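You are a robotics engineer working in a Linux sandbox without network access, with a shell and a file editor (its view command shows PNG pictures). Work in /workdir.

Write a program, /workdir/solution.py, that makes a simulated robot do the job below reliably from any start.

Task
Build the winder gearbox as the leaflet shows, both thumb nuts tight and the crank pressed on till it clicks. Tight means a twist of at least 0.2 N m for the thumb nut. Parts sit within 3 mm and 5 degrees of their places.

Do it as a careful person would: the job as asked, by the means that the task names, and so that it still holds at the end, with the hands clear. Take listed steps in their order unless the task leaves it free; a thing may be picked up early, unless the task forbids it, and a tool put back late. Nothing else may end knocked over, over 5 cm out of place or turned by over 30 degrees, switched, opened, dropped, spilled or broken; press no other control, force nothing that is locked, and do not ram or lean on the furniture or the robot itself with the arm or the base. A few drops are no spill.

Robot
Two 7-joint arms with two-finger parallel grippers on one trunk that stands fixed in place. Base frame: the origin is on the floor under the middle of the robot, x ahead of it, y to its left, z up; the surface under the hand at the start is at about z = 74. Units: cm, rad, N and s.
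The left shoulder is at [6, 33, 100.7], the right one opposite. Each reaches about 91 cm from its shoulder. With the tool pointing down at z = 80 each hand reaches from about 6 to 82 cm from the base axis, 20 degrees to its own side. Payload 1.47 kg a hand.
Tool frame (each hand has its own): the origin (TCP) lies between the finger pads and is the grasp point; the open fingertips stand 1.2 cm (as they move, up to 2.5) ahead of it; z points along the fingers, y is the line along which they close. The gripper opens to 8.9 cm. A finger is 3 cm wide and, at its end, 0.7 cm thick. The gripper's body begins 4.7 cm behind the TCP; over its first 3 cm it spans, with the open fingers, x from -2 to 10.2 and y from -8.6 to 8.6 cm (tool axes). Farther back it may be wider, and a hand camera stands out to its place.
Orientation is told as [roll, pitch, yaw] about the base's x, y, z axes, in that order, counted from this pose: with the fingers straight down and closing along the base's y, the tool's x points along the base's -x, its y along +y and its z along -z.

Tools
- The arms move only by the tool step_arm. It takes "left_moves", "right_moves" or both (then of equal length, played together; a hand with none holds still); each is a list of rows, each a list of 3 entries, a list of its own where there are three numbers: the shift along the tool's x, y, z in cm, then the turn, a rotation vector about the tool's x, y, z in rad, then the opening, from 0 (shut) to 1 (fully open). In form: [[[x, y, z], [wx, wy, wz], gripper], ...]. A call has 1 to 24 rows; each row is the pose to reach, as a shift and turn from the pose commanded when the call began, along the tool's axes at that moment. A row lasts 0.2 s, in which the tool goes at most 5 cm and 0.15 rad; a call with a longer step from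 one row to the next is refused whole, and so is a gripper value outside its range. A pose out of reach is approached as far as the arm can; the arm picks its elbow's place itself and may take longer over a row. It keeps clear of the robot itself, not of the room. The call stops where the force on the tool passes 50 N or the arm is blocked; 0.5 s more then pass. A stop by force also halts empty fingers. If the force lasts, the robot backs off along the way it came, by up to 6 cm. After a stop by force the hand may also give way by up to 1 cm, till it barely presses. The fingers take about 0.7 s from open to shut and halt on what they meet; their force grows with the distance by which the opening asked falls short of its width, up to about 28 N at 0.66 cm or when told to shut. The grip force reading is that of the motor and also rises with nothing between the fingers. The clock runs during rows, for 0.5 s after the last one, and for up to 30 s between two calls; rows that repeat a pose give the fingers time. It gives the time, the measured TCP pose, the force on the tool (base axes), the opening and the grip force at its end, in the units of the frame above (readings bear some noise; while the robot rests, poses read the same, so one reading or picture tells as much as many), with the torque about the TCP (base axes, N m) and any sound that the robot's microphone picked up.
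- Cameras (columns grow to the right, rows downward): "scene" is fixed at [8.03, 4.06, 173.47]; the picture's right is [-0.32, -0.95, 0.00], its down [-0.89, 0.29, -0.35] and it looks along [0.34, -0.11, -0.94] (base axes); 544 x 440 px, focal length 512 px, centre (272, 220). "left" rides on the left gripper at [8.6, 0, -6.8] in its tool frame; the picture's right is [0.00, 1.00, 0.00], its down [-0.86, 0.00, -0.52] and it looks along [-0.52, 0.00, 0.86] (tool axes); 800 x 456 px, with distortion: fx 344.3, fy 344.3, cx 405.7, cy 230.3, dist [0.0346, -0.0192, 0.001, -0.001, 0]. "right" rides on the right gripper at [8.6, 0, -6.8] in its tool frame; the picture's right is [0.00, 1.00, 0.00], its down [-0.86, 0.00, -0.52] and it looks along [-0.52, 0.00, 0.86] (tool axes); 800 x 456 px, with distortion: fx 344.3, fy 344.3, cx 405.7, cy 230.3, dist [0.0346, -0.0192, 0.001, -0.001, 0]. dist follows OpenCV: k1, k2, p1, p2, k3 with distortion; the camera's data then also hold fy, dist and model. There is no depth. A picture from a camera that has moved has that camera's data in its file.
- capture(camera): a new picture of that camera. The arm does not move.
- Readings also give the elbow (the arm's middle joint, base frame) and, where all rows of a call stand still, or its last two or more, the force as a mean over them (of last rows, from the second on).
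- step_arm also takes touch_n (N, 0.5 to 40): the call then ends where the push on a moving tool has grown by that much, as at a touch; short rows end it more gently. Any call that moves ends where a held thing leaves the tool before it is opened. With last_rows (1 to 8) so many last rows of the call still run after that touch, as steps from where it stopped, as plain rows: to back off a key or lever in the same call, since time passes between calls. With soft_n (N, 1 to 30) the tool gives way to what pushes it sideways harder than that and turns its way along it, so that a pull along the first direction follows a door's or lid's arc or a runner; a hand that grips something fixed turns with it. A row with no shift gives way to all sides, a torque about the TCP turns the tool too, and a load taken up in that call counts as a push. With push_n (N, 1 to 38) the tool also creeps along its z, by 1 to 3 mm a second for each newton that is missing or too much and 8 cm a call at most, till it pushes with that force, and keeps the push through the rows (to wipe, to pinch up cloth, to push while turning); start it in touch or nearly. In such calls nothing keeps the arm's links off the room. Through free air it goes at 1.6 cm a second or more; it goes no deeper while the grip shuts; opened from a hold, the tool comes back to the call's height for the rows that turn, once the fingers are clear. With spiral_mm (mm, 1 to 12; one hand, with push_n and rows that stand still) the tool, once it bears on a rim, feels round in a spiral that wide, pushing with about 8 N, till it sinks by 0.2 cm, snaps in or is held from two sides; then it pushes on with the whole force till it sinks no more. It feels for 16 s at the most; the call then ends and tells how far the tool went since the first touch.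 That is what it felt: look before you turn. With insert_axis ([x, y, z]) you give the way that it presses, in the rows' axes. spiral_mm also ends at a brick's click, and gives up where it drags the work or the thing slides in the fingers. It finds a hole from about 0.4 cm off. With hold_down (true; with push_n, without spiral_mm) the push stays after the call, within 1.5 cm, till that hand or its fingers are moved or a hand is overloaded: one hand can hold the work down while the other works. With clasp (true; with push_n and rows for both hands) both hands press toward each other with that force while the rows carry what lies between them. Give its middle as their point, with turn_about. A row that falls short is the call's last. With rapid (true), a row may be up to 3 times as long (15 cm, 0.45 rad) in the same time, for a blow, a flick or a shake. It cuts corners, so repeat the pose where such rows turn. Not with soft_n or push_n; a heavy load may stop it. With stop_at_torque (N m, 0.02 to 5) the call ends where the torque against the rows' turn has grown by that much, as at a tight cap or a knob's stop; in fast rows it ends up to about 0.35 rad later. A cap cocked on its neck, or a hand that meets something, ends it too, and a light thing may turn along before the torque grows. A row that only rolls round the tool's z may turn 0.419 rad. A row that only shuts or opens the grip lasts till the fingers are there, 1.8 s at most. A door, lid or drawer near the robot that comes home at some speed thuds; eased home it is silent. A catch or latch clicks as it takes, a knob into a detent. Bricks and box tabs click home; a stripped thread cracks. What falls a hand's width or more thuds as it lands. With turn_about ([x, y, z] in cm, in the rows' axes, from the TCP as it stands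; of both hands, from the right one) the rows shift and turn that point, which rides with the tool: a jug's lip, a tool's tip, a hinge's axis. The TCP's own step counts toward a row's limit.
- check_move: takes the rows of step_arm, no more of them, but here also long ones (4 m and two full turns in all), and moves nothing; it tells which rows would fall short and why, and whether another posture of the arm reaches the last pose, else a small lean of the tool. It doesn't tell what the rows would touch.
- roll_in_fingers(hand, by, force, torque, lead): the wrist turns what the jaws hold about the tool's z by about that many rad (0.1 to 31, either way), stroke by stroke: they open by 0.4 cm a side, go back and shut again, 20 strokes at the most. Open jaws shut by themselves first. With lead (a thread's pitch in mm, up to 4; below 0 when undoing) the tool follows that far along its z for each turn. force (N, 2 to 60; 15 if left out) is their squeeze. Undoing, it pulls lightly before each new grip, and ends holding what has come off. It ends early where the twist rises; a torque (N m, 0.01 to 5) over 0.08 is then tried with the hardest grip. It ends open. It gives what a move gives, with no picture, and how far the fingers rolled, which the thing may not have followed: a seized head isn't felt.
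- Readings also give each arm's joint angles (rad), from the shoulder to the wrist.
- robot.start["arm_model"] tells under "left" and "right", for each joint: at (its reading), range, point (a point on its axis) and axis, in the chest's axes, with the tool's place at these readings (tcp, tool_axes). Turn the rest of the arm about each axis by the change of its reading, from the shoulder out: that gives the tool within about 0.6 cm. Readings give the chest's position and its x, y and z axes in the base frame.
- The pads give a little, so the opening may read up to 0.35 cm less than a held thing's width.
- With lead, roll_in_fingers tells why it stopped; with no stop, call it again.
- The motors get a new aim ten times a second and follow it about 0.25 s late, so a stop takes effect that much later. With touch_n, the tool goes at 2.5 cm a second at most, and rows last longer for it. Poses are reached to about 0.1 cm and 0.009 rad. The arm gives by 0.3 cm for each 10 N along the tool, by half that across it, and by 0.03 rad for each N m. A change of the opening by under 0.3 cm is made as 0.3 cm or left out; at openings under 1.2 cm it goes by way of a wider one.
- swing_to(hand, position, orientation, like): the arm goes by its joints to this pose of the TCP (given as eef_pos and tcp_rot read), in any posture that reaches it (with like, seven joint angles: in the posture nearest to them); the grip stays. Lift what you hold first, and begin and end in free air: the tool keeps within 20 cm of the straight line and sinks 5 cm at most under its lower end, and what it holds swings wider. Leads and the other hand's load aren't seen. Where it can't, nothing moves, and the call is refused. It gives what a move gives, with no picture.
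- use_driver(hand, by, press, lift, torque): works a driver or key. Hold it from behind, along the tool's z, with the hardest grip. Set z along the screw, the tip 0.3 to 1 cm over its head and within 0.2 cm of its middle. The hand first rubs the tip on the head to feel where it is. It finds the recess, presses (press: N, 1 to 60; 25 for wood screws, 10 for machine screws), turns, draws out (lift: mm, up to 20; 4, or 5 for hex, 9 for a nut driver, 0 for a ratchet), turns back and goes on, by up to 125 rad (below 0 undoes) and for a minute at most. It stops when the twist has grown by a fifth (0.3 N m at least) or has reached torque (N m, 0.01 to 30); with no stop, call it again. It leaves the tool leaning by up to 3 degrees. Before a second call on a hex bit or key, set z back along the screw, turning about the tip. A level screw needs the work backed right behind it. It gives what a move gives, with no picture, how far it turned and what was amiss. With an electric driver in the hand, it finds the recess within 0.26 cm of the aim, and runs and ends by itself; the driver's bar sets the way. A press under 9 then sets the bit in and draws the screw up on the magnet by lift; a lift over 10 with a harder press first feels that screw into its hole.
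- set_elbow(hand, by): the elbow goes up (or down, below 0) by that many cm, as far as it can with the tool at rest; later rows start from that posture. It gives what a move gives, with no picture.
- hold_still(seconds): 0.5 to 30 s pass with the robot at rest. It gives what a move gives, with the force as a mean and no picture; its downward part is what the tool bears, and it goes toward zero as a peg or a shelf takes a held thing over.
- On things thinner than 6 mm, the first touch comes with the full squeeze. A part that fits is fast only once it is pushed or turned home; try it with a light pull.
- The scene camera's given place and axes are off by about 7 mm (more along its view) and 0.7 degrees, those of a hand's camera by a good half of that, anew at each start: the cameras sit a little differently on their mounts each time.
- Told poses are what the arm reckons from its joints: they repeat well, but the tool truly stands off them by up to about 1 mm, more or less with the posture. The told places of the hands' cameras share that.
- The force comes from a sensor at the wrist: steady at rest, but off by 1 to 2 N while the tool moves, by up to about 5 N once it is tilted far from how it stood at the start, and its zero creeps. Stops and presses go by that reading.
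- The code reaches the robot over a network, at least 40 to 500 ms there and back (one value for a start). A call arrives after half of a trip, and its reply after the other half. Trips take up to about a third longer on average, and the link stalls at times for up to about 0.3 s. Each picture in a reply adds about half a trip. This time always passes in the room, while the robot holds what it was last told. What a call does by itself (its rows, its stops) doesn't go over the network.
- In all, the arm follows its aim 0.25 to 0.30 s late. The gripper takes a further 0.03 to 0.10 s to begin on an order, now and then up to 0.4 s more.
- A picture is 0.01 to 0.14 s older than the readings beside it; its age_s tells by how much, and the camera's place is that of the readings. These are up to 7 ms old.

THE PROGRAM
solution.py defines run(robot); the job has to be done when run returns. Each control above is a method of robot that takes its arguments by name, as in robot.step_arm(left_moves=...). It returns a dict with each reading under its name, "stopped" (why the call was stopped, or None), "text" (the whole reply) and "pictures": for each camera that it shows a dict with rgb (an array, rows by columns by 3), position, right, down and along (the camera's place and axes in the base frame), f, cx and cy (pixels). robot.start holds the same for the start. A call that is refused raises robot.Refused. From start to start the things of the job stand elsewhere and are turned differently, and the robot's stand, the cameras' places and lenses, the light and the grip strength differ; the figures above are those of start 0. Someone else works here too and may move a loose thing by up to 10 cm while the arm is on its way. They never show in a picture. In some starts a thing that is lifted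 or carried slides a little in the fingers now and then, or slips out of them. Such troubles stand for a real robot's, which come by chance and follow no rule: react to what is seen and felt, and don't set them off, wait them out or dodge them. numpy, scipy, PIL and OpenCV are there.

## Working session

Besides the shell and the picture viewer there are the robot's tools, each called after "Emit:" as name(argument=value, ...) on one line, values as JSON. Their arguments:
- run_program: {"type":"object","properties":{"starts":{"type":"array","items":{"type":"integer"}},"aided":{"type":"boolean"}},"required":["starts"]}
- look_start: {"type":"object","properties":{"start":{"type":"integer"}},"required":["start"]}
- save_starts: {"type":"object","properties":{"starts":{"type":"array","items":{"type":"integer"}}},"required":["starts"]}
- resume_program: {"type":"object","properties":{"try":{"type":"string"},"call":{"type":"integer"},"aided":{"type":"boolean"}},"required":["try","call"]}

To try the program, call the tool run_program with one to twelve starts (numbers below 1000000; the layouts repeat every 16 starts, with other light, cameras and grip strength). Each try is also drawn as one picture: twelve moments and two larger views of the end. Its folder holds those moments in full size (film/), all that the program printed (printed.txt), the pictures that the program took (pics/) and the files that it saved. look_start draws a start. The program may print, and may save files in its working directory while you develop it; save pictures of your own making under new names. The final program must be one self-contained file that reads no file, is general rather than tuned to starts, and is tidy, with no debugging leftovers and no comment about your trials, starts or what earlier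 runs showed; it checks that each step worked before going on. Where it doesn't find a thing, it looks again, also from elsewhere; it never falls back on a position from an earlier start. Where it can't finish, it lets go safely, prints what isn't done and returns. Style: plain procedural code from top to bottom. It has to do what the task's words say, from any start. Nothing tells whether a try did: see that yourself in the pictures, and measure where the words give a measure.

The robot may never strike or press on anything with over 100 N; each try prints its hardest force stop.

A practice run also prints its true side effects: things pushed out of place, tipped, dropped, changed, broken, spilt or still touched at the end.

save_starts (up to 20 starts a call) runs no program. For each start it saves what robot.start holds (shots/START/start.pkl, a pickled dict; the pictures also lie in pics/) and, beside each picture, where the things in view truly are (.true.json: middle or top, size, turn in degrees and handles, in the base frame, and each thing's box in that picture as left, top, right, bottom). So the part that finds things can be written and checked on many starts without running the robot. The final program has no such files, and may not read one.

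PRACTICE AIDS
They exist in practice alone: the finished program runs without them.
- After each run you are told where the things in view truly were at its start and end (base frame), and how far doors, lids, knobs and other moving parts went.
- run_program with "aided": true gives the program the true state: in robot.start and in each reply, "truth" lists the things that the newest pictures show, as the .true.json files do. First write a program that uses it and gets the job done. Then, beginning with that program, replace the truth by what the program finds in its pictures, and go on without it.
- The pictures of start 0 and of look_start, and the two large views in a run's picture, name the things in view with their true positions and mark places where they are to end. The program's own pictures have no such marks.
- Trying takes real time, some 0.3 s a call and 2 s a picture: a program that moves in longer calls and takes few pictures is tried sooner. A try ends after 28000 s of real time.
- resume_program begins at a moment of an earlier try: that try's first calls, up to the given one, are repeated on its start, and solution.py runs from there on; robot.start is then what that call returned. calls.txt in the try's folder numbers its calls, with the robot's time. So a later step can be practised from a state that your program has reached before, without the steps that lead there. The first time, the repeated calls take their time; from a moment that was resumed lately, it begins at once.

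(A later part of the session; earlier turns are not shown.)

Emit:
run_program(starts=[464,465,466,467,468,470,471,472,475,476,477,479])

```text
start 464: the program ran to its end; ended at 926 s after 439 calls; force stops 0; side effects: none; picture: runs/053_start464/film.png
truly, at the start (base frame, cm): crank gear middle [67.8, 23.0, 77.9], turned 9.0 degrees; double gear middle [48.2, 28.7, 77.0], turned 162.0 degrees; spool pinion middle [47.5, 18.3, 77.3], turned -5.0 degrees; ball bearing middle [32.3, -27.7, 74.4], turned 153.0 degrees; ball bearing middle [38.7, -14.9, 74.4], turned 76.0 degrees; ball bearing middle [32.0, -36.5, 74.4], turned 152.0 degrees; ball bearing middle [45.0, -31.0, 74.4], turned 55.0 degrees; ball bearing middle [52.0, -26.3, 74.4], turned -136.0 degrees; ball bearing middle [57.6, -9.4, 74.4], turned -50.0 degrees; bearing plate middle [37.5, 12.0, 74.4], turned -92.0 degrees; spacer tube middle [37.5, -6.1, 76.0], turned 173.0 degrees; spacer tube middle [57.5, 12.8, 76.0], turned 134.0 degrees; thumb nut middle [28.1, -6.1, 74.6], turned -164.0 degrees; thumb nut middle [47.9, -43.2, 74.6], turned -137.0 degrees; crank middle [32.7, 27.9, 74.9], turned -94.0 degrees; gear holder middle [47.3, 16.4, 74.7], turned -87.0 degrees
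truly, at the end (base frame, cm): crank gear middle [48.5, -3.4, 79.3], turned -153.0 degrees; double gear middle [48.6, -6.9, 78.3], turned 158.0 degrees; spool pinion middle [48.6, -10.6, 78.3], turned 44.0 degrees; ball bearing middle [48.6, -10.6, 80.8], turned -30.0 degrees; ball bearing middle [48.6, -6.9, 80.8], turned -177.0 degrees; ball bearing middle [48.5, -3.3, 80.8], turned 45.0 degrees; ball bearing middle [48.5, -3.3, 75.9], turned -160.0 degrees; ball bearing middle [48.6, -10.6, 75.9], turned -79.0 degrees; bearing plate middle [48.6, -6.9, 80.4], turned -90.0 degrees; spacer tube middle [48.6, -15.2, 78.0], turned -52.0 degrees; spacer tube middle [48.5, 1.3, 78.0], turned -16.0 degrees; thumb nut middle [48.6, -15.1, 81.5], turned -113.0 degrees; thumb nut middle [48.5, 1.3, 81.5], turned 5.0 degrees; crank middle [48.5, -5.4, 84.3], turned -90.0 degrees; brown mailer right inner wall middle [39.5, 44.8, 74.1], turned to 0.0 degrees (shut 90.0, open 0.0); red bracket middle [44.0, 36.2, 75.0], turned -98.0 degrees
truly, parts that move: brown mailer right inner wall turns from 90 (shut) to 0 (open) degrees: 0 at the start, 0 to 0 on the way, 0 at the end
The gearbox is built: both thumb nuts are tight and the crank has clicked.

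start 465: the program ran to its end; ended at 1058 s after 491 calls; force stops 0; side effects: none; picture: runs/053_start465/film.png
truly, at the start (base frame, cm): crank gear middle [65.0, 17.5, 77.9], turned -100.0 degrees; double gear middle [62.1, 9.5, 77.4], turned -85.0 degrees; spool pinion middle [74.2, 16.7, 77.0], turned -128.0 degrees; ball bearing middle [45.7, -18.0, 74.4], turned 39.0 degrees; ball bearing middle [70.8, -26.0, 74.4], turned -157.0 degrees; ball bearing middle [52.4, -37.7, 74.4], turned 42.0 degrees; ball bearing middle [48.4, -30.1, 74.4], turned 154.0 degrees; ball bearing middle [50.0, -23.7, 74.4], turned 113.0 degrees; ball bearing middle [44.3, -38.8, 74.4], turned 11.0 degrees; bearing plate middle [47.7, 10.0, 74.4], turned -91.0 degrees; spacer tube middle [37.2, -11.2, 76.0], turned 61.0 degrees; spacer tube middle [67.5, -2.8, 76.0], turned -121.0 degrees; thumb nut middle [38.3, -20.3, 74.6], turned -43.0 degrees; thumb nut middle [62.4, -47.0, 74.6], turned -131.0 degrees; crank middle [46.8, -6.4, 74.9], turned -98.0 degrees; gear holder middle [58.2, 16.9, 74.7], turned -85.0 degrees
truly, at the end (base frame, cm): crank gear middle [58.6, -8.4, 79.3], turned -111.0 degrees; double gear middle [58.5, -11.9, 78.3], turned -50.0 degrees; spool pinion middle [58.6, -15.5, 78.3], turned 10.0 degrees; ball bearing middle [58.6, -15.5, 75.9], turned 14.0 degrees; ball bearing middle [58.6, -8.4, 75.9], turned 16.0 degrees; ball bearing middle [58.6, -11.9, 80.8], turned 55.0 degrees; ball bearing middle [58.6, -15.5, 80.8], turned -45.0 degrees; ball bearing middle [58.6, -8.3, 80.8], turned -165.0 degrees; bearing plate middle [58.6, -11.9, 80.4], turned -90.0 degrees; spacer tube middle [58.6, -3.8, 78.0], turned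 -164.0 degrees; spacer tube middle [58.5, -20.1, 78.0], turned 28.0 degrees; thumb nut middle [58.5, -20.1, 81.5], turned -158.0 degrees; thumb nut middle [58.6, -3.7, 81.5], turned -24.0 degrees; crank middle [58.6, -10.4, 84.3], turned -90.0 degrees; brown mailer right front ear middle [40.6, 46.8, 74.1], turned to -0.0 degrees (shut 90.0, open 0.0); brown mailer right inner wall middle [49.5, 39.8, 74.1], turned to 0.0 degrees (shut 90.0, open 0.0)
truly, parts that move: brown mailer right front ear turns from 90 (shut) to 0 (open) degrees: -0 at the start, -0 to -0 on the way, -0 at the end; brown mailer right outer wall turns from 90 (shut) to 0 (open) degrees: 0 at the start, 0 to 0 on the way, 0 at the end; brown mailer right inner wall turns from 90 (shut) to 0 (open) degrees: 0 at the start, 0 to 0 on the way, 0 at the end
The gearbox is built: both thumb nuts are tight and the crank has clicked.

start 466: the program ran to its end; ended at 1139 s after 480 calls; force stops 0; side effects: none; picture: runs/053_start466/film.png
truly, at the start (base frame, cm): crank gear middle [67.2, -0.9, 77.9], turned 98.0 degrees; double gear middle [39.1, -11.7, 77.0], turned -70.0 degrees; spool pinion middle [77.5, 14.6, 77.0], turned 176.0 degrees; ball bearing middle [71.8, -43.0, 74.4], turned 95.0 degrees; ball bearing middle [59.4, -53.5, 74.4], turned -38.0 degrees; ball bearing middle [56.8, -43.2, 74.4], turned 177.0 degrees; ball bearing middle [47.9, -54.1, 74.4], turned 16.0 degrees; ball bearing middle [46.7, -42.1, 74.4], turned -46.0 degrees; ball bearing middle [66.7, -23.2, 74.4], turned -157.0 degrees; bearing plate middle [48.7, 3.4, 74.4], turned -90.0 degrees; spacer tube middle [67.8, -17.2, 76.0], turned -149.0 degrees; spacer tube middle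 [69.3, 14.0, 76.0], turned -86.0 degrees; thumb nut middle [38.2, -22.5, 74.6], turned 168.0 degrees; thumb nut middle [55.4, -35.6, 74.6], turned -93.0 degrees; crank middle [40.8, -2.2, 74.9], turned 53.0 degrees; gear holder middle [59.3, 7.9, 74.7], turned -90.0 degrees
truly, at the end (base frame, cm): crank gear middle [58.5, -13.3, 79.3], turned -88.0 degrees; double gear middle [58.6, -16.9, 78.3], turned -121.0 degrees; spool pinion middle [58.5, -20.5, 78.3], turned -33.0 degrees; ball bearing middle [58.5, -20.5, 80.8], turned -83.0 degrees; ball bearing middle [58.6, -16.9, 80.8], turned -18.0 degrees; ball bearing middle [58.5, -13.3, 80.8], turned -93.0 degrees; ball bearing middle [58.5, -13.3, 75.9], turned 148.0 degrees; ball bearing middle [58.5, -20.5, 75.9], turned 135.0 degrees; bearing plate middle [58.5, -16.9, 80.4], turned -90.0 degrees; spacer tube middle [58.5, -25.1, 78.0], turned 16.0 degrees; spacer tube middle [58.5, -8.7, 78.0], turned 109.0 degrees; thumb nut middle [58.5, -8.7, 81.5], turned 66.0 degrees; thumb nut middle [58.5, -25.1, 81.5], turned 74.0 degrees; crank middle [58.5, -15.3, 84.3], turned -90.0 degrees; brown mailer right front ear middle [40.6, 41.8, 74.1], turned to -0.0 degrees (shut 90.0, open 0.0); brown mailer front wall middle [40.5, 54.0, 74.1], turned to 0.0 degrees (shut 90.0, open 0.0)
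truly, parts that move: brown mailer right front ear turns from 90 (shut) to 0 (open) degrees: -0 at the start, -0 to -0 on the way, -0 at the end; brown mailer front wall turns from 90 (shut) to 0 (open) degrees: 0 at the start, 0 to 0 on the way, 0 at the end
The gearbox is built: both thumb nuts are tight and the crank has clicked.

start 467: the program ran to its end; ended at 1087 s after 481 calls; force stops 0; side effects: none; picture: runs/053_start467/film.png
truly, at the start (base frame, cm): crank gear middle [55.7, 22.0, 78.2], turned 23.0 degrees; double gear middle [47.2, -10.1, 77.0], turned -170.0 degrees; spool pinion middle [44.7, 23.0, 77.0], turned -168.0 degrees; ball bearing middle [50.3, -23.5, 74.4], turned -36.0 degrees; ball bearing middle [63.0, -21.3, 74.4], turned 175.0 degrees; ball bearing middle [55.4, -34.5, 74.4], turned 64.0 degrees; ball bearing middle [43.7, -22.4, 74.4], turned -2.0 degrees; ball bearing middle [73.8, -34.3, 74.4], turned -84.0 degrees; ball bearing middle [60.8, -32.7, 74.4], turned 64.0 degrees; bearing plate middle [44.4, 9.3, 74.4], turned -78.0 degrees; spacer tube middle [72.7, 20.9, 76.0], turned -50.0 degrees; spacer tube middle [59.3, 34.1, 76.0], turned 82.0 degrees; thumb nut middle [71.6, -5.7, 74.6], turned 51.0 degrees; thumb nut middle [45.8, -33.3, 74.6], turned -127.0 degrees; crank middle [45.9, 30.7, 74.9], turned -91.0 degrees; gear holder middle [60.2, 15.8, 74.7], turned -88.0 degrees
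truly, at the end (base frame, cm): crank gear middle [58.5, -3.3, 79.3], turned -140.0 degrees; double gear middle [58.6, -6.9, 78.3], turned 163.0 degrees; spool pinion middle [58.6, -10.5, 78.3], turned 34.0 degrees; ball bearing middle [58.6, -6.9, 75.9], turned -45.0 degrees; ball bearing middle [58.6, -10.6, 75.9], turned 169.0 degrees; ball bearing middle [58.6, -6.9, 80.8], turned 74.0 degrees; ball bearing middle [58.5, -3.3, 75.9], turned -127.0 degrees; ball bearing middle [58.5, -3.3, 80.8], turned 105.0 degrees; ball bearing middle [58.6, -10.5, 80.8], turned 74.0 degrees; bearing plate middle [58.6, -6.9, 80.4], turned -90.0 degrees; spacer tube middle [58.6, -15.1, 78.0], turned 40.0 degrees; spacer tube middle [58.5, 1.3, 78.0], turned -98.0 degrees; thumb nut middle [58.6, -15.1, 81.5], turned -152.0 degrees; thumb nut middle [58.5, 1.3, 81.5], turned 131.0 degrees; crank middle [58.5, -5.4, 84.3], turned -90.0 degrees; brown mailer right inner wall middle [49.5, 44.9, 74.1], turned to 0.0 degrees (shut 90.0, open 0.0)
truly, parts that move: brown mailer right front ear turns from 90 (shut) to 0 (open) degrees: -0 at the start, -0 to -0 on the way, -0 at the end; brown mailer right inner wall turns from 90 (shut) to 0 (open) degrees: 0 at the start, 0 to 0 on the way, 0 at the end
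The gearbox is built: both thumb nuts are tight and the crank has clicked.

start 468: the program ran to its end; ended at 1297 s after 542 calls; force stops 0; side effects: none; picture: runs/053_start468/film.png
truly, at the start (base frame, cm): crank gear middle [62.0, 14.7, 76.1], turned 140.0 degrees; double gear middle [73.6, 12.2, 77.0], turned -76.0 degrees; spool pinion middle [66.9, 7.3, 77.0], turned 89.0 degrees; ball bearing middle [65.5, -13.0, 74.4], turned 169.0 degrees; ball bearing middle [34.4, -27.8, 74.4], turned -41.0 degrees; ball bearing middle [36.6, -12.7, 74.4], turned 129.0 degrees; ball bearing middle [58.6, -41.0, 74.4], turned 175.0 degrees; ball bearing middle [61.9, -33.0, 74.4], turned -70.0 degrees; ball bearing middle [41.4, -31.7, 74.4], turned -123.0 degrees; bearing plate middle [36.5, 6.7, 74.4], turned -100.0 degrees; spacer tube middle [45.2, -12.1, 76.0], turned 37.0 degrees; spacer tube middle [61.6, -22.0, 76.0], turned -55.0 degrees; thumb nut middle [38.6, -49.8, 74.6], turned -175.0 degrees; thumb nut middle [49.8, -37.0, 74.6], turned 139.0 degrees; crank middle [68.5, -1.7, 74.9], turned -79.0 degrees; gear holder middle [49.9, 9.3, 74.7], turned -84.0 degrees
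truly, at the end (base frame, cm): crank gear middle [53.4, -13.6, 79.3], turned 112.0 degrees; double gear middle [53.4, -17.1, 78.3], turned -45.0 degrees; spool pinion middle [53.4, -20.7, 78.3], turned 59.0 degrees; ball bearing middle [53.4, -20.7, 75.9], turned 120.0 degrees; ball bearing middle [53.4, -17.1, 80.8], turned -23.0 degrees; ball bearing middle [53.4, -13.5, 80.8], turned 15.0 degrees; ball bearing middle [53.4, -13.5, 75.9], turned -75.0 degrees; ball bearing middle [53.4, -20.7, 80.8], turned 22.0 degrees; bearing plate middle [53.4, -17.1, 80.4], turned -91.0 degrees; spacer tube middle [53.3, -25.3, 78.0], turned 37.0 degrees; spacer tube middle [53.5, -8.9, 78.0], turned -130.0 degrees; thumb nut middle [53.5, -8.9, 81.5], turned -159.0 degrees; thumb nut middle [53.3, -25.3, 81.5], turned -55.0 degrees; crank middle [53.4, -15.6, 84.3], turned -90.0 degrees; brown mailer right front ear middle [35.6, 41.8, 74.1], turned to -0.0 degrees (shut 90.0, open 0.0); brown mailer right outer wall middle [44.5, 41.3, 74.1], turned to 0.0 degrees (shut 90.0, open 0.0)
truly, parts that move: brown mailer right front ear turns from 90 (shut) to 0 (open) degrees: -0 at the start, -0 to -0 on the way, -0 at the end; brown mailer right outer wall turns from 90 (shut) to 0 (open) degrees: 0 at the start, 0 to 0 on the way, 0 at the end; brown mailer right wall top turns from 90 (shut) to 0 (open) degrees: 0 at the start, 0 to 0 on the way, 0 at the end; brown mailer right inner wall turns from 90 (shut) to 0 (open) degrees: 0 at the start, 0 to 0 on the way, 0 at the end
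The gearbox is built: both thumb nuts are tight and the crank has clicked.

start 470: the program ran to its end; ended at 2634 s after 1232 calls; force stops 0; side effects: none; picture: runs/053_start470/film.png
truly, at the start (base frame, cm): crank gear middle [66.5, 11.5, 78.2], turned -142.0 degrees; double gear middle [54.3, 21.6, 77.0], turned -13.0 degrees; spool pinion middle [88.9, 18.1, 77.0], turned -157.0 degrees; ball bearing middle [64.9, -34.5, 74.4], turned -46.0 degrees; ball bearing middle [58.1, -36.4, 74.4], turned 11.0 degrees; ball bearing middle [76.7, -39.7, 74.4], turned -104.0 degrees; ball bearing middle [58.1, 2.2, 74.4], turned -178.0 degrees; ball bearing middle [79.8, -5.3, 74.4], turned 157.0 degrees; ball bearing middle [79.8, -24.0, 74.4], turned 28.0 degrees; bearing plate middle [51.8, -13.1, 74.4], turned 125.0 degrees; spacer tube middle [52.3, 1.4, 76.0], turned -48.0 degrees; spacer tube middle [66.6, 30.9, 76.0], turned -179.0 degrees; thumb nut middle [61.9, -26.6, 74.6], turned -167.0 degrees; thumb nut middle [79.4, -15.9, 74.6], turned -9.0 degrees; crank middle [54.8, 12.2, 74.9], turned 147.0 degrees; gear holder middle [70.0, 16.4, 74.7], turned -98.0 degrees
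truly, at the end (base frame, cm): crank gear middle [66.5, 11.5, 78.2], turned -142.0 degrees; double gear middle [55.9, 30.1, 77.0], turned -134.0 degrees; spool pinion middle [68.5, -10.5, 78.3], turned -67.0 degrees; ball bearing middle [68.5, -7.0, 75.9], turned -32.0 degrees; ball bearing middle [68.5, -3.3, 75.9], turned -155.0 degrees; ball bearing middle [76.7, -39.7, 74.4], turned -104.0 degrees; ball bearing middle [68.5, -10.5, 75.9], turned 135.0 degrees; ball bearing middle [79.8, -5.3, 74.4], turned 157.0 degrees; ball bearing middle [79.8, -24.0, 74.4], turned 28.0 degrees; bearing plate middle [51.8, -13.1, 74.4], turned 125.0 degrees; spacer tube middle [52.3, 1.4, 76.0], turned -48.0 degrees; spacer tube middle [66.6, 30.9, 76.0], turned -179.0 degrees; thumb nut middle [61.9, -26.6, 74.6], turned -167.0 degrees; thumb nut middle [79.4, -15.9, 74.6], turned -9.0 degrees; crank middle [54.8, 12.2, 74.9], turned 147.0 degrees; brown mailer right inner wall middle [59.5, 44.9, 74.1], turned to 0.0 degrees (shut 90.0, open 0.0)
truly, parts that move: brown mailer right front ear turns from 90 (shut) to 0 (open) degrees: -0 at the start, -0 to -0 on the way, -0 at the end; brown mailer right inner wall turns from 90 (shut) to 0 (open) degrees: 0 at the start, 0 to 0 on the way, 0 at the end
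Not fitted: double gear, crank gear, spacer, spacer, plate, bearing, bearing, bearing, thumb nut, thumb nut, crank.

start 471: the program did not end by itself; ended at 71 s after 38 calls; force stops 0; side effects: none; picture: runs/053_start471/film.png
truly, at the start (base frame, cm): crank gear middle [76.3, 16.9, 78.2], turned 136.0 degrees; double gear middle [53.7, -8.3, 77.0], turned -172.0 degrees; spool pinion middle [78.8, -5.6, 77.0], turned 74.0 degrees; ball bearing middle [63.9, -29.2, 74.4], turned 156.0 degrees; ball bearing middle [89.2, -37.8, 74.4], turned -65.0 degrees; ball bearing middle [60.4, -3.9, 74.4], turned -88.0 degrees; ball bearing middle [70.6, -28.9, 74.4], turned -172.0 degrees; ball bearing middle [65.7, -46.1, 74.4], turned -73.0 degrees; ball bearing middle [79.4, -11.4, 74.4], turned 44.0 degrees; bearing plate middle [56.4, 18.3, 74.4], turned -129.0 degrees; spacer tube middle [57.0, -27.7, 76.0], turned 21.0 degrees; spacer tube middle [68.8, 13.1, 76.3], turned 155.0 degrees; thumb nut middle [72.1, -47.2, 74.6], turned 169.0 degrees; thumb nut middle [72.1, -34.1, 74.6], turned 95.0 degrees; crank middle [53.4, 4.2, 74.9], turned 63.0 degrees
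truly, at the end (base frame, cm): crank gear middle [76.3, 16.9, 78.2], turned 136.0 degrees; double gear middle [53.7, -8.3, 77.0], turned -172.0 degrees; spool pinion middle [78.8, -5.6, 77.0], turned 74.0 degrees; ball bearing middle [63.9, -29.2, 74.4], turned 156.0 degrees; ball bearing middle [89.2, -37.8, 74.4], turned -65.0 degrees; ball bearing middle [60.4, -3.9, 74.4], turned -88.0 degrees; ball bearing middle [70.6, -28.9, 74.4], turned -172.0 degrees; ball bearing middle [65.7, -46.1, 74.4], turned -73.0 degrees; ball bearing middle [79.4, -11.4, 74.4], turned 44.0 degrees; bearing plate middle [56.4, 18.3, 74.4], turned -129.0 degrees; spacer tube middle [57.0, -27.7, 76.0], turned 21.0 degrees; spacer tube middle [68.8, 13.1, 76.3], turned 155.0 degrees; thumb nut middle [72.1, -47.2, 74.6], turned 169.0 degrees; thumb nut middle [72.1, -34.1, 74.6], turned 95.0 degrees; crank middle [53.4, 4.2, 74.9], turned 63.0 degrees; gearbox base middle [68.5, -12.0, 77.8], turned -90.0 degrees
truly, parts that move: brown mailer right front ear turns from 90 (shut) to 0 (open) degrees: -0 at the start, -0 to -0 on the way, -0 at the end; brown mailer right inner wall turns from 90 (shut) to 0 (open) degrees: 0 at the start, 0 to 0 on the way, 0 at the end

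start 472: the program ran to its end; ended at 1018 s after 455 calls; force stops 0; side effects: none; picture: runs/053_start472/film.png
truly, at the start (base frame, cm): crank gear middle [54.8, 21.2, 78.3], turned -86.0 degrees; double gear middle [55.4, 8.7, 77.3], turned -28.0 degrees; spool pinion middle [67.4, 3.9, 77.0], turned 162.0 degrees; ball bearing middle [49.9, -7.1, 74.4], turned 20.0 degrees; ball bearing middle [62.1, -22.3, 74.4], turned -162.0 degrees; ball bearing middle [60.6, -39.6, 74.4], turned -33.0 degrees; ball bearing middle [67.6, -11.8, 74.4], turned 144.0 degrees; ball bearing middle [44.1, -13.1, 74.4], turned 52.0 degrees; ball bearing middle [54.7, -22.8, 74.4], turned -39.0 degrees; bearing plate middle [42.5, 3.0, 74.4], turned 90.0 degrees; spacer tube middle [70.5, 26.1, 76.0], turned -91.0 degrees; spacer tube middle [46.7, 18.7, 76.0], turned -55.0 degrees; thumb nut middle [37.9, -19.0, 74.6], turned -150.0 degrees; thumb nut middle [61.0, -28.6, 74.6], turned 12.0 degrees; crank middle [66.7, 31.3, 74.9], turned 0.0 degrees; gear holder middle [59.2, 17.9, 74.7], turned -90.0 degrees
truly, at the end (base frame, cm): crank gear middle [58.5, -3.5, 79.3], turned -102.0 degrees; double gear middle [58.5, -7.1, 78.3], turned -8.0 degrees; spool pinion middle [58.5, -10.7, 78.3], turned -138.0 degrees; ball bearing middle [58.5, -10.7, 75.9], turned -45.0 degrees; ball bearing middle [58.5, -10.7, 80.8], turned 4.0 degrees; ball bearing middle [58.5, -3.5, 80.8], turned 171.0 degrees; ball bearing middle [58.5, -7.1, 75.9], turned 133.0 degrees; ball bearing middle [58.5, -3.4, 75.9], turned 14.0 degrees; ball bearing middle [58.5, -7.1, 80.8], turned -42.0 degrees; bearing plate middle [58.5, -7.1, 80.4], turned 90.0 degrees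; spacer tube middle [58.5, 1.1, 78.0], turned 74.0 degrees; spacer tube middle [58.5, -15.3, 78.0], turned 65.0 degrees; thumb nut middle [58.5, 1.1, 81.5], turned -174.0 degrees; thumb nut middle [58.4, -15.3, 81.5], turned -178.0 degrees; crank middle [58.5, -5.6, 84.3], turned -92.0 degrees; brown mailer right inner wall middle [49.5, 44.9, 74.1], turned to 0.0 degrees (shut 90.0, open 0.0)
truly, parts that move: brown mailer right inner wall turns from 90 (shut) to 0 (open) degrees: 0 at the start, 0 to 0 on the way, 0 at the end; brown mailer right wall top turns from 90 (shut) to 0 (open) degrees: 0 at the start, 0 to 0 on the way, 0 at the end; brown mailer right lid wing turns from 90 (shut) to 0 (open) degrees: 0 at the start, 0 to 0 on the way, 0 at the end
The gearbox is built: both thumb nuts are tight and the crank has clicked.

start 475: the program ran to its end; ended at 1278 s after 502 calls; force stops 0; side effects: none; picture: runs/053_start475/film.png
truly, at the start (base frame, cm): crank gear middle [86.3, 21.2, 77.9], turned -180.0 degrees; double gear middle [57.5, 20.2, 77.3], turned 135.0 degrees; spool pinion middle [70.5, 20.3, 75.1], turned 111.0 degrees; ball bearing middle [64.3, -31.4, 74.4], turned 95.0 degrees; ball bearing middle [42.8, -14.1, 74.4], turned -52.0 degrees; ball bearing middle [71.6, -15.1, 74.4], turned -161.0 degrees; ball bearing middle [47.4, -26.4, 74.4], turned -86.0 degrees; ball bearing middle [66.5, -41.9, 74.4], turned -177.0 degrees; ball bearing middle [69.7, -28.2, 74.4], turned -107.0 degrees; bearing plate middle [49.5, -3.3, 74.4], turned 86.0 degrees; spacer tube middle [72.7, 25.4, 76.0], turned -54.0 degrees; spacer tube middle [71.2, 5.0, 76.0], turned -115.0 degrees; thumb nut middle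 [66.2, -22.2, 74.6], turned -72.0 degrees; thumb nut middle [54.1, -30.0, 74.6], turned 22.0 degrees; crank middle [48.6, 30.0, 74.9], turned 132.0 degrees; gear holder middle [60.4, 18.7, 74.7], turned -103.0 degrees
truly, at the end (base frame, cm): crank gear middle [63.4, -3.3, 79.3], turned -77.0 degrees; double gear middle [63.4, -6.9, 78.3], turned 152.0 degrees; spool pinion middle [63.5, -10.5, 78.3], turned -32.0 degrees; ball bearing middle [63.5, -10.5, 80.8], turned -84.0 degrees; ball bearing middle [63.4, -10.5, 75.9], turned 105.0 degrees; ball bearing middle [63.4, -6.9, 80.8], turned -85.0 degrees; ball bearing middle [63.4, -3.3, 80.8], turned 74.0 degrees; ball bearing middle [63.4, -3.3, 75.9], turned 74.0 degrees; bearing plate middle [63.5, -6.9, 80.4], turned 90.0 degrees; spacer tube middle [63.5, 1.2, 78.0], turned 139.0 degrees; spacer tube middle [63.4, -15.1, 78.0], turned -56.0 degrees; thumb nut middle [63.4, -15.1, 81.5], turned 94.0 degrees; thumb nut middle [63.5, 1.3, 81.5], turned -80.0 degrees; crank middle [63.4, -5.4, 84.3], turned -90.0 degrees; brown mailer right front ear middle [45.6, 51.8, 74.1], turned to -0.0 degrees (shut 90.0, open 0.0); brown mailer right inner wall middle [54.5, 44.8, 74.1], turned to 0.0 degrees (shut 90.0, open 0.0)
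truly, parts that move: brown mailer right front ear turns from 90 (shut) to 0 (open) degrees: -0 at the start, -0 to -0 on the way, -0 at the end; brown mailer right inner wall turns from 90 (shut) to 0 (open) degrees: 0 at the start, 0 to 0 on the way, 0 at the end; brown mailer right wall top turns from 90 (shut) to 0 (open) degrees: 0 at the start, 0 to 0 on the way, 0 at the end
The gearbox is built: both thumb nuts are tight and the crank has clicked.

start 476: the program ran to its end; ended at 1370 s after 616 calls; force stops 0; side effects: none; picture: runs/053_start476/film.png
truly, at the start (base frame, cm): crank gear middle [66.9, 24.3, 78.2], turned -58.0 degrees; double gear middle [72.5, 12.1, 77.0], turned -38.0 degrees; spool pinion middle [73.5, -5.5, 77.0], turned 124.0 degrees; ball bearing middle [54.7, -6.2, 74.4], turned 158.0 degrees; ball bearing middle [66.0, -28.8, 74.4], turned 16.0 degrees; ball bearing middle [53.0, -35.2, 74.4], turned -122.0 degrees; ball bearing middle [74.6, 2.6, 74.4], turned -164.0 degrees; ball bearing middle [73.9, -30.5, 74.4], turned -63.0 degrees; ball bearing middle [74.6, -16.9, 74.4], turned 90.0 degrees; bearing plate middle [53.7, 19.9, 74.4], turned 93.0 degrees; spacer tube middle [59.8, 24.3, 76.3], turned -107.0 degrees; spacer tube middle [73.2, 23.6, 76.0], turned 117.0 degrees; thumb nut middle [43.5, -22.8, 74.6], turned -153.0 degrees; thumb nut middle [55.7, -23.5, 74.6], turned -145.0 degrees; crank middle [45.4, 13.6, 74.9], turned 24.0 degrees; gearbox base middle [63.5, -7.0, 77.8], turned -90.0 degrees
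truly, at the end (base frame, cm): crank gear middle [63.4, -3.3, 79.3], turned 140.0 degrees; double gear middle [63.4, -7.0, 78.3], turned -13.0 degrees; spool pinion middle [63.5, -10.6, 78.3], turned -28.0 degrees; ball bearing middle [63.5, -10.5, 75.9], turned -75.0 degrees; ball bearing middle [63.4, -3.4, 75.9], turned -168.0 degrees; ball bearing middle [63.4, -7.0, 80.8], turned -105.0 degrees; ball bearing middle [63.5, -3.3, 80.8], turned 113.0 degrees; ball bearing middle [63.5, -10.6, 80.8], turned 115.0 degrees; ball bearing middle [63.4, -7.0, 75.9], turned 91.0 degrees; bearing plate middle [63.5, -7.0, 80.4], turned -90.0 degrees; spacer tube middle [63.5, 1.2, 78.0], turned 88.0 degrees; spacer tube middle [63.5, -15.2, 78.0], turned -122.0 degrees; thumb nut middle [63.5, 1.2, 81.5], turned -177.0 degrees; thumb nut middle [63.4, -15.2, 81.5], turned 9.0 degrees; crank middle [63.4, -5.3, 84.3], turned -90.0 degrees; red bracket middle [59.0, 36.2, 75.0], turned -98.0 degrees
truly, parts that move: brown mailer right front ear turns from 90 (shut) to 0 (open) degrees: -0 at the start, -0 to -0 on the way, -0 at the end; brown mailer right inner wall turns from 90 (shut) to 0 (open) degrees: 0 at the start, 0 to 0 on the way, 0 at the end; brown mailer right lid wing turns from 90 (shut) to 0 (open) degrees: 0 at the start, 0 to 0 on the way, 0 at the end
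The gearbox is built: both thumb nuts are tight and the crank has clicked.

start 477: the program ran to its end; ended at 997 s after 443 calls; force stops 0; side effects: none; picture: runs/053_start477/film.png
truly, at the start (base frame, cm): crank gear middle [36.6, -9.0, 77.9], turned -35.0 degrees; double gear middle [73.2, 13.5, 77.0], turned -24.0 degrees; spool pinion middle [41.8, 23.6, 75.1], turned -144.0 degrees; ball bearing middle [55.0, -30.0, 74.4], turned 56.0 degrees; ball bearing middle [63.8, -34.0, 74.4], turned -172.0 degrees; ball bearing middle [50.4, -41.3, 74.4], turned -119.0 degrees; ball bearing middle [45.8, -34.3, 74.4], turned 44.0 degrees; ball bearing middle [44.3, -7.9, 74.4], turned -111.0 degrees; ball bearing middle [73.6, -42.3, 74.4], turned 71.0 degrees; bearing plate middle [37.9, 15.8, 74.4], turned -90.0 degrees; spacer tube middle [39.5, 0.4, 76.0], turned -155.0 degrees; spacer tube middle [43.4, 16.4, 76.0], turned -130.0 degrees; thumb nut middle [41.6, -18.7, 74.6], turned -150.0 degrees; thumb nut middle [33.4, -24.0, 74.6], turned -92.0 degrees; crank middle [70.0, 26.6, 74.9], turned 139.0 degrees; gearbox base middle [53.5, -12.0, 77.8], turned -90.0 degrees
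truly, at the end (base frame, cm): crank gear middle [53.5, -8.5, 79.3], turned -155.0 degrees; double gear middle [53.5, -12.0, 78.3], turned -18.0 degrees; spool pinion middle [53.5, -15.7, 78.3], turned 62.0 degrees; ball bearing middle [53.4, -15.6, 80.8], turned 50.0 degrees; ball bearing middle [53.5, -12.0, 80.8], turned -106.0 degrees; ball bearing middle [53.5, -8.4, 75.9], turned -138.0 degrees; ball bearing middle [53.5, -15.7, 75.9], turned -165.0 degrees; ball bearing middle [53.5, -8.5, 80.8], turned 134.0 degrees; bearing plate middle [53.5, -12.1, 80.4], turned -91.0 degrees; spacer tube middle [53.4, -20.2, 78.0], turned -21.0 degrees; spacer tube middle [53.5, -3.8, 78.0], turned 79.0 degrees; thumb nut middle [53.4, -20.2, 81.5], turned -14.0 degrees; thumb nut middle [53.5, -3.8, 81.5], turned 168.0 degrees; crank middle [53.5, -10.5, 84.3], turned -90.0 degrees; brown mailer right front ear middle [35.6, 46.8, 74.1], turned to -0.0 degrees (shut 90.0, open 0.0); brown mailer right inner wall middle [44.5, 39.8, 74.1], turned to 0.0 degrees (shut 90.0, open 0.0)
truly, parts that move: brown mailer right front ear turns from 90 (shut) to 0 (open) degrees: -0 at the start, -0 to -0 on the way, -0 at the end; brown mailer right wall top turns from 90 (shut) to 0 (open) degrees: 0 at the start, 0 to 0 on the way, 0 at the end; brown mailer right inner wall turns from 90 (shut) to 0 (open) degrees: 0 at the start, 0 to 0 on the way, 0 at the end; brown mailer right lid wing turns from 90 (shut) to 0 (open) degrees: 0 at the start, 0 to 0 on the way, 0 at the end
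The gearbox is built: both thumb nuts are tight and the crank has clicked.

start 479: the program ran to its end; ended at 1315 s after 519 calls; force stops 0; side effects: none; picture: runs/053_start479/film.png
truly, at the start (base frame, cm): crank gear middle [43.3, 9.5, 77.9], turned 84.0 degrees; double gear middle [55.5, 29.0, 77.0], turned 178.0 degrees; spool pinion middle [75.5, 29.1, 77.0], turned -167.0 degrees; ball bearing middle [55.5, -30.5, 74.4], turned 5.0 degrees; ball bearing middle [57.1, -23.3, 74.4], turned -119.0 degrees; ball bearing middle [60.3, -43.0, 74.4], turned -72.0 degrees; ball bearing middle [50.7, -17.6, 74.4], turned -57.0 degrees; ball bearing middle [74.4, -43.0, 74.4], turned -124.0 degrees; ball bearing middle [63.2, -30.3, 74.4], turned -130.0 degrees; bearing plate middle [52.9, 15.3, 74.4], turned -90.0 degrees; spacer tube middle [84.8, 15.4, 76.0], turned -95.0 degrees; spacer tube middle [73.3, 2.5, 76.0], turned 38.0 degrees; thumb nut middle [55.3, -40.7, 74.6], turned -15.0 degrees; thumb nut middle [70.0, -33.7, 74.6], turned 0.0 degrees; crank middle [51.1, -6.0, 74.9], turned 74.0 degrees; gearbox base middle [63.5, -7.0, 77.8], turned -90.0 degrees
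truly, at the end (base frame, cm): crank gear middle [63.5, -3.5, 79.3], turned -66.0 degrees; double gear middle [63.5, -7.0, 78.3], turned -169.0 degrees; spool pinion middle [63.5, -10.6, 78.3], turned -83.0 degrees; ball bearing middle [63.5, -10.6, 80.8], turned -173.0 degrees; ball bearing middle [63.5, -7.0, 80.8], turned 32.0 degrees; ball bearing middle [63.5, -10.6, 75.9], turned -77.0 degrees; ball bearing middle [63.5, -3.4, 80.8], turned -105.0 degrees; ball bearing middle [63.5, -3.4, 75.9], turned 45.0 degrees; bearing plate middle [63.5, -7.0, 80.4], turned -90.0 degrees; spacer tube middle [63.5, 1.2, 78.0], turned 144.0 degrees; spacer tube middle [63.5, -15.2, 78.0], turned 157.0 degrees; thumb nut middle [63.5, 1.2, 81.5], turned -54.0 degrees; thumb nut middle [63.5, -15.2, 81.5], turned -175.0 degrees; crank middle [63.5, -5.5, 84.3], turned -90.0 degrees; red bracket middle [59.0, 36.2, 75.0], turned -98.0 degrees
truly, parts that move: brown mailer right front ear turns from 90 (shut) to 0 (open) degrees: -0 at the start, -0 to -0 on the way, -0 at the end; brown mailer right lid wing turns from 90 (shut) to 0 (open) degrees: 0 at the start, 0 to 0 on the way, 0 at the end
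The gearbox is built: both thumb nuts are tight and the crank has clicked.
```

```bash
cd /workdir; for d in runs/053_*; do echo $d; grep -E "^>> Tr|^>> While|CPU|CRASH" $d/log.txt | uniq -c | head -30; done; cat runs/053_start471/printed.txt; tail -5 runs/053_start471/log.txt | cut -c1-300; tail -3 runs/053_start471/calls.txt; ls runs/053_start471
```

```text
runs/053_start464
      1 >> Trouble: the bearing is not where it was.
      1 CPU 65.06634332
runs/053_start465
      1 >> Trouble: the bearing has slipped out of the fingers.
      1 >> Trouble: the crank gear is not where it was.
      1 >> Trouble: the thumb nut has slipped out of the fingers.
      1 CPU 81.764454207
runs/053_start466
      1 >> Trouble: the crank gear is not where it was.
      1 CPU 66.025643405
runs/053_start467
      1 >> Trouble: the plate has slipped out of the fingers.
      1 CPU 69.377602561
runs/053_start468
      1 >> Trouble: the fingers met 0.0 cm where the bearing has 2.6.
      1 >> Trouble: the bearing is not where it was.
      1 >> Trouble: the spool pinion has slipped out of the fingers.
      1 >> Trouble: swing_to was refused: it found no way there; nothing moved.
      1 >> Trouble: the spacer has slipped out of the fingers.
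      1 CPU 85.724171854
runs/053_start470
     12 >> Trouble: the double gear could not be got upright into a hand.
      1 CPU 668.261334409
runs/053_start471
runs/053_start472
      1 >> Trouble: the bearing is not where it was.
      1 >> Trouble: the crank gear has slipped out of the fingers.
      1 CPU 60.434915279
runs/053_start475
      1 >> Trouble: the crank gear has slipped out of the fingers.
      1 CPU 71.474683677
runs/053_start476
      1 >> Trouble: no spacer is to be had.
      1 >> Trouble: the bearing is not where it was.
      1 CPU 165.894051803
runs/053_start477
      1 CPU 48.967379953
runs/053_start479
      1 >> Trouble: the bearing is not where it was.
      1 CPU 77.995577764
   candidates crank [5, 6, 7, 8, 9, 10, 11, 12, 1, 2, 3, 4, 13, 14, 15, 16] [(0.89, 52.2, 4.2, 75.0, 0.01), (0.36, 81.1, 19.2, 75.0, 0.08), (0.24, 77.3, 21.6, 75.1, 0.05)]
   candidates spool pinion [5, 6, 7, 8, 9, 10, 11, 12, 1, 2, 3, 4, 13, 14, 15, 16] [(0.82, 79.0, -5.6, 76.7, 1.0), (0.3, 81.6, -6.3, 75.3, -0.36), (0.26, 80.4, -4.4, 75.5, -0.13)]
   candidates bearing [5, 6, 7, 8, 9, 10, 11, 12, 1, 2, 3, 4, 13, 14, 15, 16] [(0.84, 64.0, -29.2, 74.8, 1.0), (0.81, 60.4, -3.9, 74.8, 1.0), (0.81, 70.6, -28.9, 74.8, 1.0), (0.77, 79.6, -11.4, 74.8, 1.0), (0.67, 65.5, -45.8, 74.8, 1.0), (0.64, 89.0, -37.7, 74.8, 1.0), (0.3, 65.4, 32.4, 74.8, 1.0)]
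   candidates thumb nut [5, 6, 7, 8, 9, 10, 11, 12, 1, 2, 3, 4, 13, 14, 15, 16] [(0.83, 72.0, -34.0, 75.2, 1.0), (0.79, 71.9, -47.2, 75.2, 1.0), (0.49, 79.4, -5.8, 75.2, 1.0)]
   candidates spacer [5, 6, 7, 8, 9, 10, 11, 12, 1, 2, 3, 4, 13, 14, 15, 16] [(0.77, 57.1, -27.7, 76.8, 1.0), (0.56, 87.9, -8.1, 74.8, -0.0), (0.54, 69.0, 12.0, 74.8, -0.0)]
36 67.7 s capture
37 70.7 s swing_to
38 71.0 s capture
calls.txt
film
film.png
log.txt
pics
printed.txt
solution.py
v001.pkl
v002.pkl
v003.pkl
v004.pkl
v005.pkl
v006.pkl
v007.pkl
v008.pkl
v009.pkl
v010.pkl
v011.pkl
v012.pkl
v013.pkl
v014.pkl
v015.pkl
v016.pkl
```

```bash
cd /workdir; ls -l --time-style=full-iso runs/053_start471 | cut -c24-120 | head -9; for d in runs/053_*; do echo $d $(stat -c %y $d/v001.pkl | cut -c12-19) $(stat -c %y $d/log.txt | cut -c12-19); done; dmesg 2>/dev/null | tail -5; cat /sys/fs/cgroup/memory.max /sys/fs/cgroup/memory.peak /sys/fs/cgroup/memory.events 2>/dev/null; free -m; df -h /workdir /tmp; cat src/30_views.py
```

```text
t     693 1970-01-01 00:00:00.000000000 +0000 calls.txt
t    4096 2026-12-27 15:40:49.189079028 +0000 film
t 1125276 1970-01-01 00:00:00.000000000 +0000 film.png
t    4986 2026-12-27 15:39:09.229083517 +0000 log.txt
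t    4096 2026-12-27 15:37:01.776467730 +0000 pics
t       0 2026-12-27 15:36:14.661091357 +0000 printed.txt
t  110056 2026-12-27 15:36:14.373091370 +0000 solution.py
t  494340 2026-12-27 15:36:20.369091101 +0000 v001.pkl
runs/053_start464 15:36:23 15:53:06
runs/053_start465 15:36:37 15:56:42
runs/053_start466 15:36:54 15:55:33
runs/053_start467 15:36:59 15:56:19
runs/053_start468 15:36:39 15:59:26
runs/053_start470 15:36:40 16:14:13
runs/053_start471 15:36:20 15:39:09
runs/053_start472 15:37:00 15:54:51
runs/053_start475 15:36:22 15:56:47
runs/053_start476 15:36:22 16:00:18
runs/053_start477 15:36:41 15:54:08
runs/053_start479 15:36:56 15:57:33
               total        used        free      shared  buff/cache   available
Mem:            3984         392        2987          13         862        3591
Swap:              0           0           0
Filesystem      Size  Used Avail Use% Mounted on
/dev/vda        252G   21G   62G  25% /
/dev/vda        252G   21G   62G  25% /
# ---------------------------------------------------------------------------------------------
# Pictures, and fitting a shape's outline to their edges
# ---------------------------------------------------------------------------------------------

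# Middle and half width of the hue (degrees), and the least saturation.
HUES = {"red": (0, 15, 0.28), "orange": (24, 12, 0.30), "vivid orange": (24, 12, 0.52), "brass": (42, 13, 0.38),
        "yellow": (48, 14, 0.36), "teal": (183, 20, 0.22), "purple": (258, 30, 0.22)}
MAT_COLOUR = np.array([0.72, 1.0, 0.79])


def make_view(picture, correction, balance, tool_pose, width):
    told = frame(picture["position"],
                 Rotation.from_matrix(np.array([picture[k] for k in ("right", "down", "along")]).T).as_matrix())
    rgb = cv2.GaussianBlur(picture["rgb"].astype(np.float32) / 255, (0, 0), 0.6) * np.float32(balance)
    lens = np.array([[picture["f"], 0, picture["cx"]], [0, picture.get("fy", picture["f"]), picture["cy"]], [0, 0, 1]])
    return {"told": told, "pose": told @ correction, "rgb": rgb, "lens": lens,
            "dist": np.array(picture.get("dist", np.zeros(5)), float), "tool": tool_pose, "width": width, "maps": {}}


def colour_balance(views):
    """The gains that undo a camera's cast: they give the green mat, which fills most of the views, its own colour."""
    colours = np.vstack([view["rgb"][::4, ::4].reshape(-1, 3) for view in views])
    mat = (colours.argmax(1) == 1) & (colours[:, 1] > 1.12 * colours.min(1))
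    gains = MAT_COLOUR / np.median(colours[mat], 0) if mat.mean() > 0.1 else np.ones(3)
    return gains / gains.mean()


def project(view, points):
    X = (np.asarray(points, float) - view["pose"][:3, 3]) @ view["pose"][:3, :3]
    depth = np.maximum(X[..., 2], 0.5)
    x, y = X[..., 0] / depth, X[..., 1] / depth
    k1, k2, p1, p2, k3 = view["dist"]
    r2 = np.minimum(x * x + y * y, 2.2)
    gain = 1 + r2 * (k1 + r2 * (k2 + r2 * k3))
    K = view["lens"]
    return np.stack([(x * gain + 2 * p1 * x * y + p2 * (r2 + 2 * x * x)) * K[0, 0] + K[0, 2],
                     (y * gain + p1 * (r2 + 2 * y * y) + 2 * p2 * x * y) * K[1, 1] + K[1, 2]], -1)


def rays(view, pixels):
    x = cv2.undistortPoints(np.array(pixels, float).reshape(-1, 1, 2), view["lens"], view["dist"]).reshape(-1, 2)
    return np.c_[x, np.ones(len(x))] @ view["pose"][:3, :3].T


def on_plane(view, pixels, z):
    eye, d = view["pose"][:3, 3], rays(view, pixels)
    return eye + d * (z - eye[2]) / np.minimum(d[:, 2:], -1e-3)


def in_picture(view, pixels, margin=0):
    rows, columns = view["rgb"].shape[:2]
    return ((pixels[..., 0] >= margin) & (pixels[..., 0] <= columns - 1 - margin)
            & (pixels[..., 1] >= margin) & (pixels[..., 1] <= rows - 1 - margin))


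def sample(image, pixels):
    grid = np.asarray(pixels, np.float32).reshape(len(pixels), -1, 2)
    values = [cv2.remap(image, part[..., 0], part[..., 1], cv2.INTER_LINEAR, borderMode=cv2.BORDER_REPLICATE)
              for part in np.array_split(grid, 1 + len(grid) // 30000)]
    return np.concatenate(values).reshape(pixels.shape[:-1] + image.shape[2:])


def ramp(x, low, high):
    return np.clip((x - low) / (high - low), 0, 1)


def colour_map(view, colour):
    """How well each pixel matches a colour, from 0 to 1."""
    maps = view["maps"]
    if "hsv" not in maps:
        maps["hsv"] = cv2.split(cv2.cvtColor(view["rgb"], cv2.COLOR_RGB2HSV))
    if colour not in maps:
        hue, saturation, value = maps["hsv"]
        if colour in HUES:
            middle, half, least = HUES[colour]
            off = np.abs((hue - middle + 180) % 360 - 180)
            maps[colour] = (ramp(off, half + 4, half - 4) * ramp(saturation, 0.6 * least, 1.4 * least)
                            * ramp(value, 0.03, 0.08))
        elif colour == "green":
            r, g, b = cv2.split(view["rgb"] + 0.02)
            maps[colour] = ramp(np.log(g / np.maximum(r, b)), 0.04, 0.14)
        elif colour == "grey":
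            maps[colour] = 1 - colour_map(view, "green")
        elif colour == "bright":
            maps[colour] = np.log(view["rgb"].mean(2) + 0.04)
        elif colour == "any":
            maps[colour] = np.log(view["rgb"] + 0.1) * 0.7
        elif colour == "dark":
            maps[colour] = -colour_map(view, "bright")
        elif colour == "white":
            maps[colour] = 0.6 * np.log(view["rgb"].min(2) + 0.04) - 0.5 * colour_map(view, "green")
    return maps[colour]


def draw_pieces(mask, view, T, pieces, origin=(0, 0), scale=1.0):
    for piece in pieces:
        pixels = (project(view, apply(T, piece)) - origin) * scale
        hull = cv2.convexHull(np.clip(pixels * 16, -1e6, 1e6).astype(np.int32))
        cv2.fillConvexPoly(mask, hull, 1, cv2.LINE_8, 4)
    return mask


def hidden_mask(view, blockers=()):
    """The pixels behind the hand's own fingers or behind other shapes, given as (pose, pieces)."""
    if "fingers" not in view["maps"]:
        view["maps"]["fingers"] = draw_pieces(np.zeros(view["rgb"].shape[:2], np.uint8), view, view["tool"],
                                              box_corners(gripper_boxes(view["width"])[:11]))
    mask = view["maps"]["fingers"].copy()
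    for T, pieces in blockers:
        draw_pieces(mask, view, T, pieces)
    return cv2.dilate(mask, np.ones((5, 5), np.uint8))


def silhouette(view, T, pieces, covered_by=(), spacing=2.5):
    """Points of the pieces (in their own frame) on their outline in the picture, with outward normals."""
    starts, ends = [], []
    for piece in pieces:
        hull = cv2.convexHull(project(view, apply(T, piece)).astype(np.float32), returnPoints=False).ravel()
        starts.append(piece[hull])
        ends.append(piece[np.roll(hull, -1)])
    starts, ends = np.vstack(starts), np.vstack(ends)
    a, b = project(view, apply(T, starts)), project(view, apply(T, ends))
    length = np.linalg.norm(b - a, axis=1) + 1e-9
    passed = np.cumsum(length)
    marks = np.arange(spacing / 2, passed[-1], max(spacing, passed[-1] / 3000))
    edge = np.searchsorted(passed, marks)
    points = ends[edge] + (starts - ends)[edge] * ((passed[edge] - marks) / length[edge])[:, None]
    normals = ((b - a) / length[:, None])[edge][:, ::-1] * [1, -1]
    if len(pieces) + len(covered_by) > 1:
        pixels = project(view, apply(T, points))
        low = np.clip(pixels.min(0) - 4, -50, 900)
        size = ((np.clip(pixels.max(0) + 4, low + 1, 950) - low) * 3).astype(int) + 1
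        mask = draw_pieces(np.zeros(size[::-1], np.uint8), view, T, list(pieces) + list(covered_by), low, 3)
        free = np.ones(len(points), bool)
        for out in (0.6, 2.0):
            at = np.clip(np.round((pixels + normals * out - low) * 3).astype(int), 0, size - 1)
            free &= mask[at[:, 1], at[:, 0]] == 0
        points, normals = points[free], normals[free]
    return points, normals


def ring_edge(view, T, radius, z, x=0.0, y=0.0, inward=False, spacing=2.0):
    points, normals = silhouette(view, T, [circle(radius, z, x, y, 64)], spacing=spacing)
    return points, -normals if inward else normals


def outline(view, kind, T):
    """The edges that a shape shows, as (points, normals, the colour on their inner side)."""
    if kind == "base":
        points, normals = silhouette(view, T, [SOLE], STUDS + [BLOCK], 10.0)
        upper = points[:, 2] > SOLE_TOP - 0.01
        return ([ring_edge(view, T, 0.49, DOT_TOP, x, DOT_SIDE) + (colour,) for colour, x in DOTS.items()]
                + [silhouette(view, T, [BLOCK], STUDS, 8.0) + ("dark",), (points[upper], normals[upper], "grey")])
    height = PIECES[kind][0][:, 2].max()
    face = height if apply(inverse(T), view["pose"][:3, 3])[2] > height / 2 else 0.0
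    if kind == "bearing":
        seal = abs(face - 0.015)
        return [ring_edge(view, T, 1.11, seal) + ("red",), ring_edge(view, T, 0.7, seal, inward=True) + ("red",)]
    if kind == "thumb nut":
        return [silhouette(view, T, PIECES[kind], spacing=3.5) + ("any",),
                ring_edge(view, T, 0.43, face, inward=True, spacing=1.5) + ("bright",)]
    if kind == "spacer":
        points, normals = silhouette(view, T, PIECES[kind])
        beyond = np.abs(points[:, 2] - face) > 0.01
        return [(points[beyond], normals[beyond], "any"), ring_edge(view, T, 0.8, face) + ("any",),
                ring_edge(view, T, 0.43, face, inward=True) + ("any",)]
    if kind == "crank":
        hub, arm, handle = PIECES[kind]
        return [silhouette(view, T, [hub, arm], [handle]) + ("vivid orange",),
                silhouette(view, T, [handle], [hub, arm]) + ("dark",)]
    if kind == "plate":
        holes = [(1.35, x) for x in DOTS.values()] + [(0.46, side * STUD_PITCH) for side in (-1, 1)]
        return ([silhouette(view, T, PIECES[kind], spacing=6.0) + ("any",)]
                + [ring_edge(view, T, radius, height, x, spacing=5.0) + ("any",) for radius, x in holes])
    return [silhouette(view, T, PIECES[kind], spacing=2.0) + ("vivid orange" if kind == "crank gear" else COLOUR[kind],)]


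def find_edges(view, pixels, normals, colour, reach):
    """Along each normal: the offset at which the colour ends, and whether it does end there."""
    steps = np.arange(-reach - 3, reach + 3.1, 0.5)
    line = pixels[:, None] + normals[:, None] * steps[:, None]
    profile = sample(colour_map(view, colour), line)
    drop = profile[:, 4:-8] - profile[:, 8:-4]
    if colour == "any":
        drop = np.linalg.norm(drop, axis=2)
    best = np.argmax(drop * np.exp(-0.5 * (steps[6:-6] / reach) ** 2), 1)
    rows = np.arange(len(pixels))
    found = drop[rows, best] > (0.25 if colour in HUES else 0.10)
    window = sample(view["rgb"], line)[rows[:, None], best[:, None] + 6 + np.arange(-4, 5)]
    change = np.einsum("nkc,nc->nk", np.diff(window, axis=1), window[:, -1] - window[:, 0])
    weight = np.maximum(change, 0) ** 2 + 1e-12
    return steps[best + 6] + weight @ np.arange(-1.75, 2, 0.5) / weight.sum(1), found


def match_outline(view, kind, T, hidden, reach):
    """The outline's visible points, their normals, the edge pixels found for them and which were found."""
    matches = [(np.zeros((0, 3)), np.zeros((0, 2)), np.zeros((0, 2)), np.zeros(0, bool))]
    for points, normals, colour in outline(view, kind, T):
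        pixels = project(view, apply(T, points))
        seen = in_picture(view, pixels, 4)
        seen[seen] = hidden[pixels[seen, 1].astype(int), pixels[seen, 0].astype(int)] == 0
        if seen.any():
            offset, found = find_edges(view, pixels[seen], normals[seen], colour, reach)
            matches.append((points[seen], normals[seen], pixels[seen] + normals[seen] * offset[:, None], found))
    return [np.concatenate(column) for column in zip(*matches)]


def fit_pose(views, kind, T, doubt, reaches=(8, 4, 2, 2), axes=None, pivot=None, blockers=()):
    """Moves a shape onto its edges in the views. doubt: how far the pose may be off, as shifts along and
    turns about the axes. Returns the pose, the share of the outline that fits and its count of points."""
    axes = T[:3, :3] if axes is None else axes
    pivot = apply(T, PIECES[kind][0].mean(0) if kind in PIECES else np.zeros(3)) if pivot is None else pivot
    doubt = np.maximum(np.array(doubt, float), 1e-6)
    hidden = [hidden_mask(view, blockers) for view in views]

    def moved(d):
        return shifted(turned(T, turn(axes @ d[3:]), pivot), axes @ d[:3])

    def misses(d, matches):
        pose = moved(d)
        return np.concatenate([((project(view, apply(pose, points)) - edges) * normals).sum(1)
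                               for view, (points, normals, edges, _) in zip(views, matches)])

    d = np.zeros(6)
    for reach in reaches:
        matches = [match_outline(view, kind, moved(d), mask, reach) for view, mask in zip(views, hidden)]
        found = np.concatenate([m[3] for m in matches])
        if found.sum() < 8:
            return T, 0.0, len(found)
        miss = misses(d, matches)
        J = np.stack([misses(d + 1e-4 * e, matches) - miss for e in np.eye(6)], 1) / 1e-4
        step = np.zeros(6)
        for scale in (reach, reach / 2, reach / 4, reach / 4):
            weight = found / (1 + ((miss + J @ step) / max(scale, 0.5)) ** 2) ** 2
            step = -np.linalg.solve(J.T @ (J * weight[:, None]) + np.diag(doubt ** -2),
                                    J.T @ (weight * miss) + d / doubt ** 2)
        d = d + step
    return moved(d), np.mean(found & (np.abs(misses(d, matches)) < 1.0)), len(found)
```

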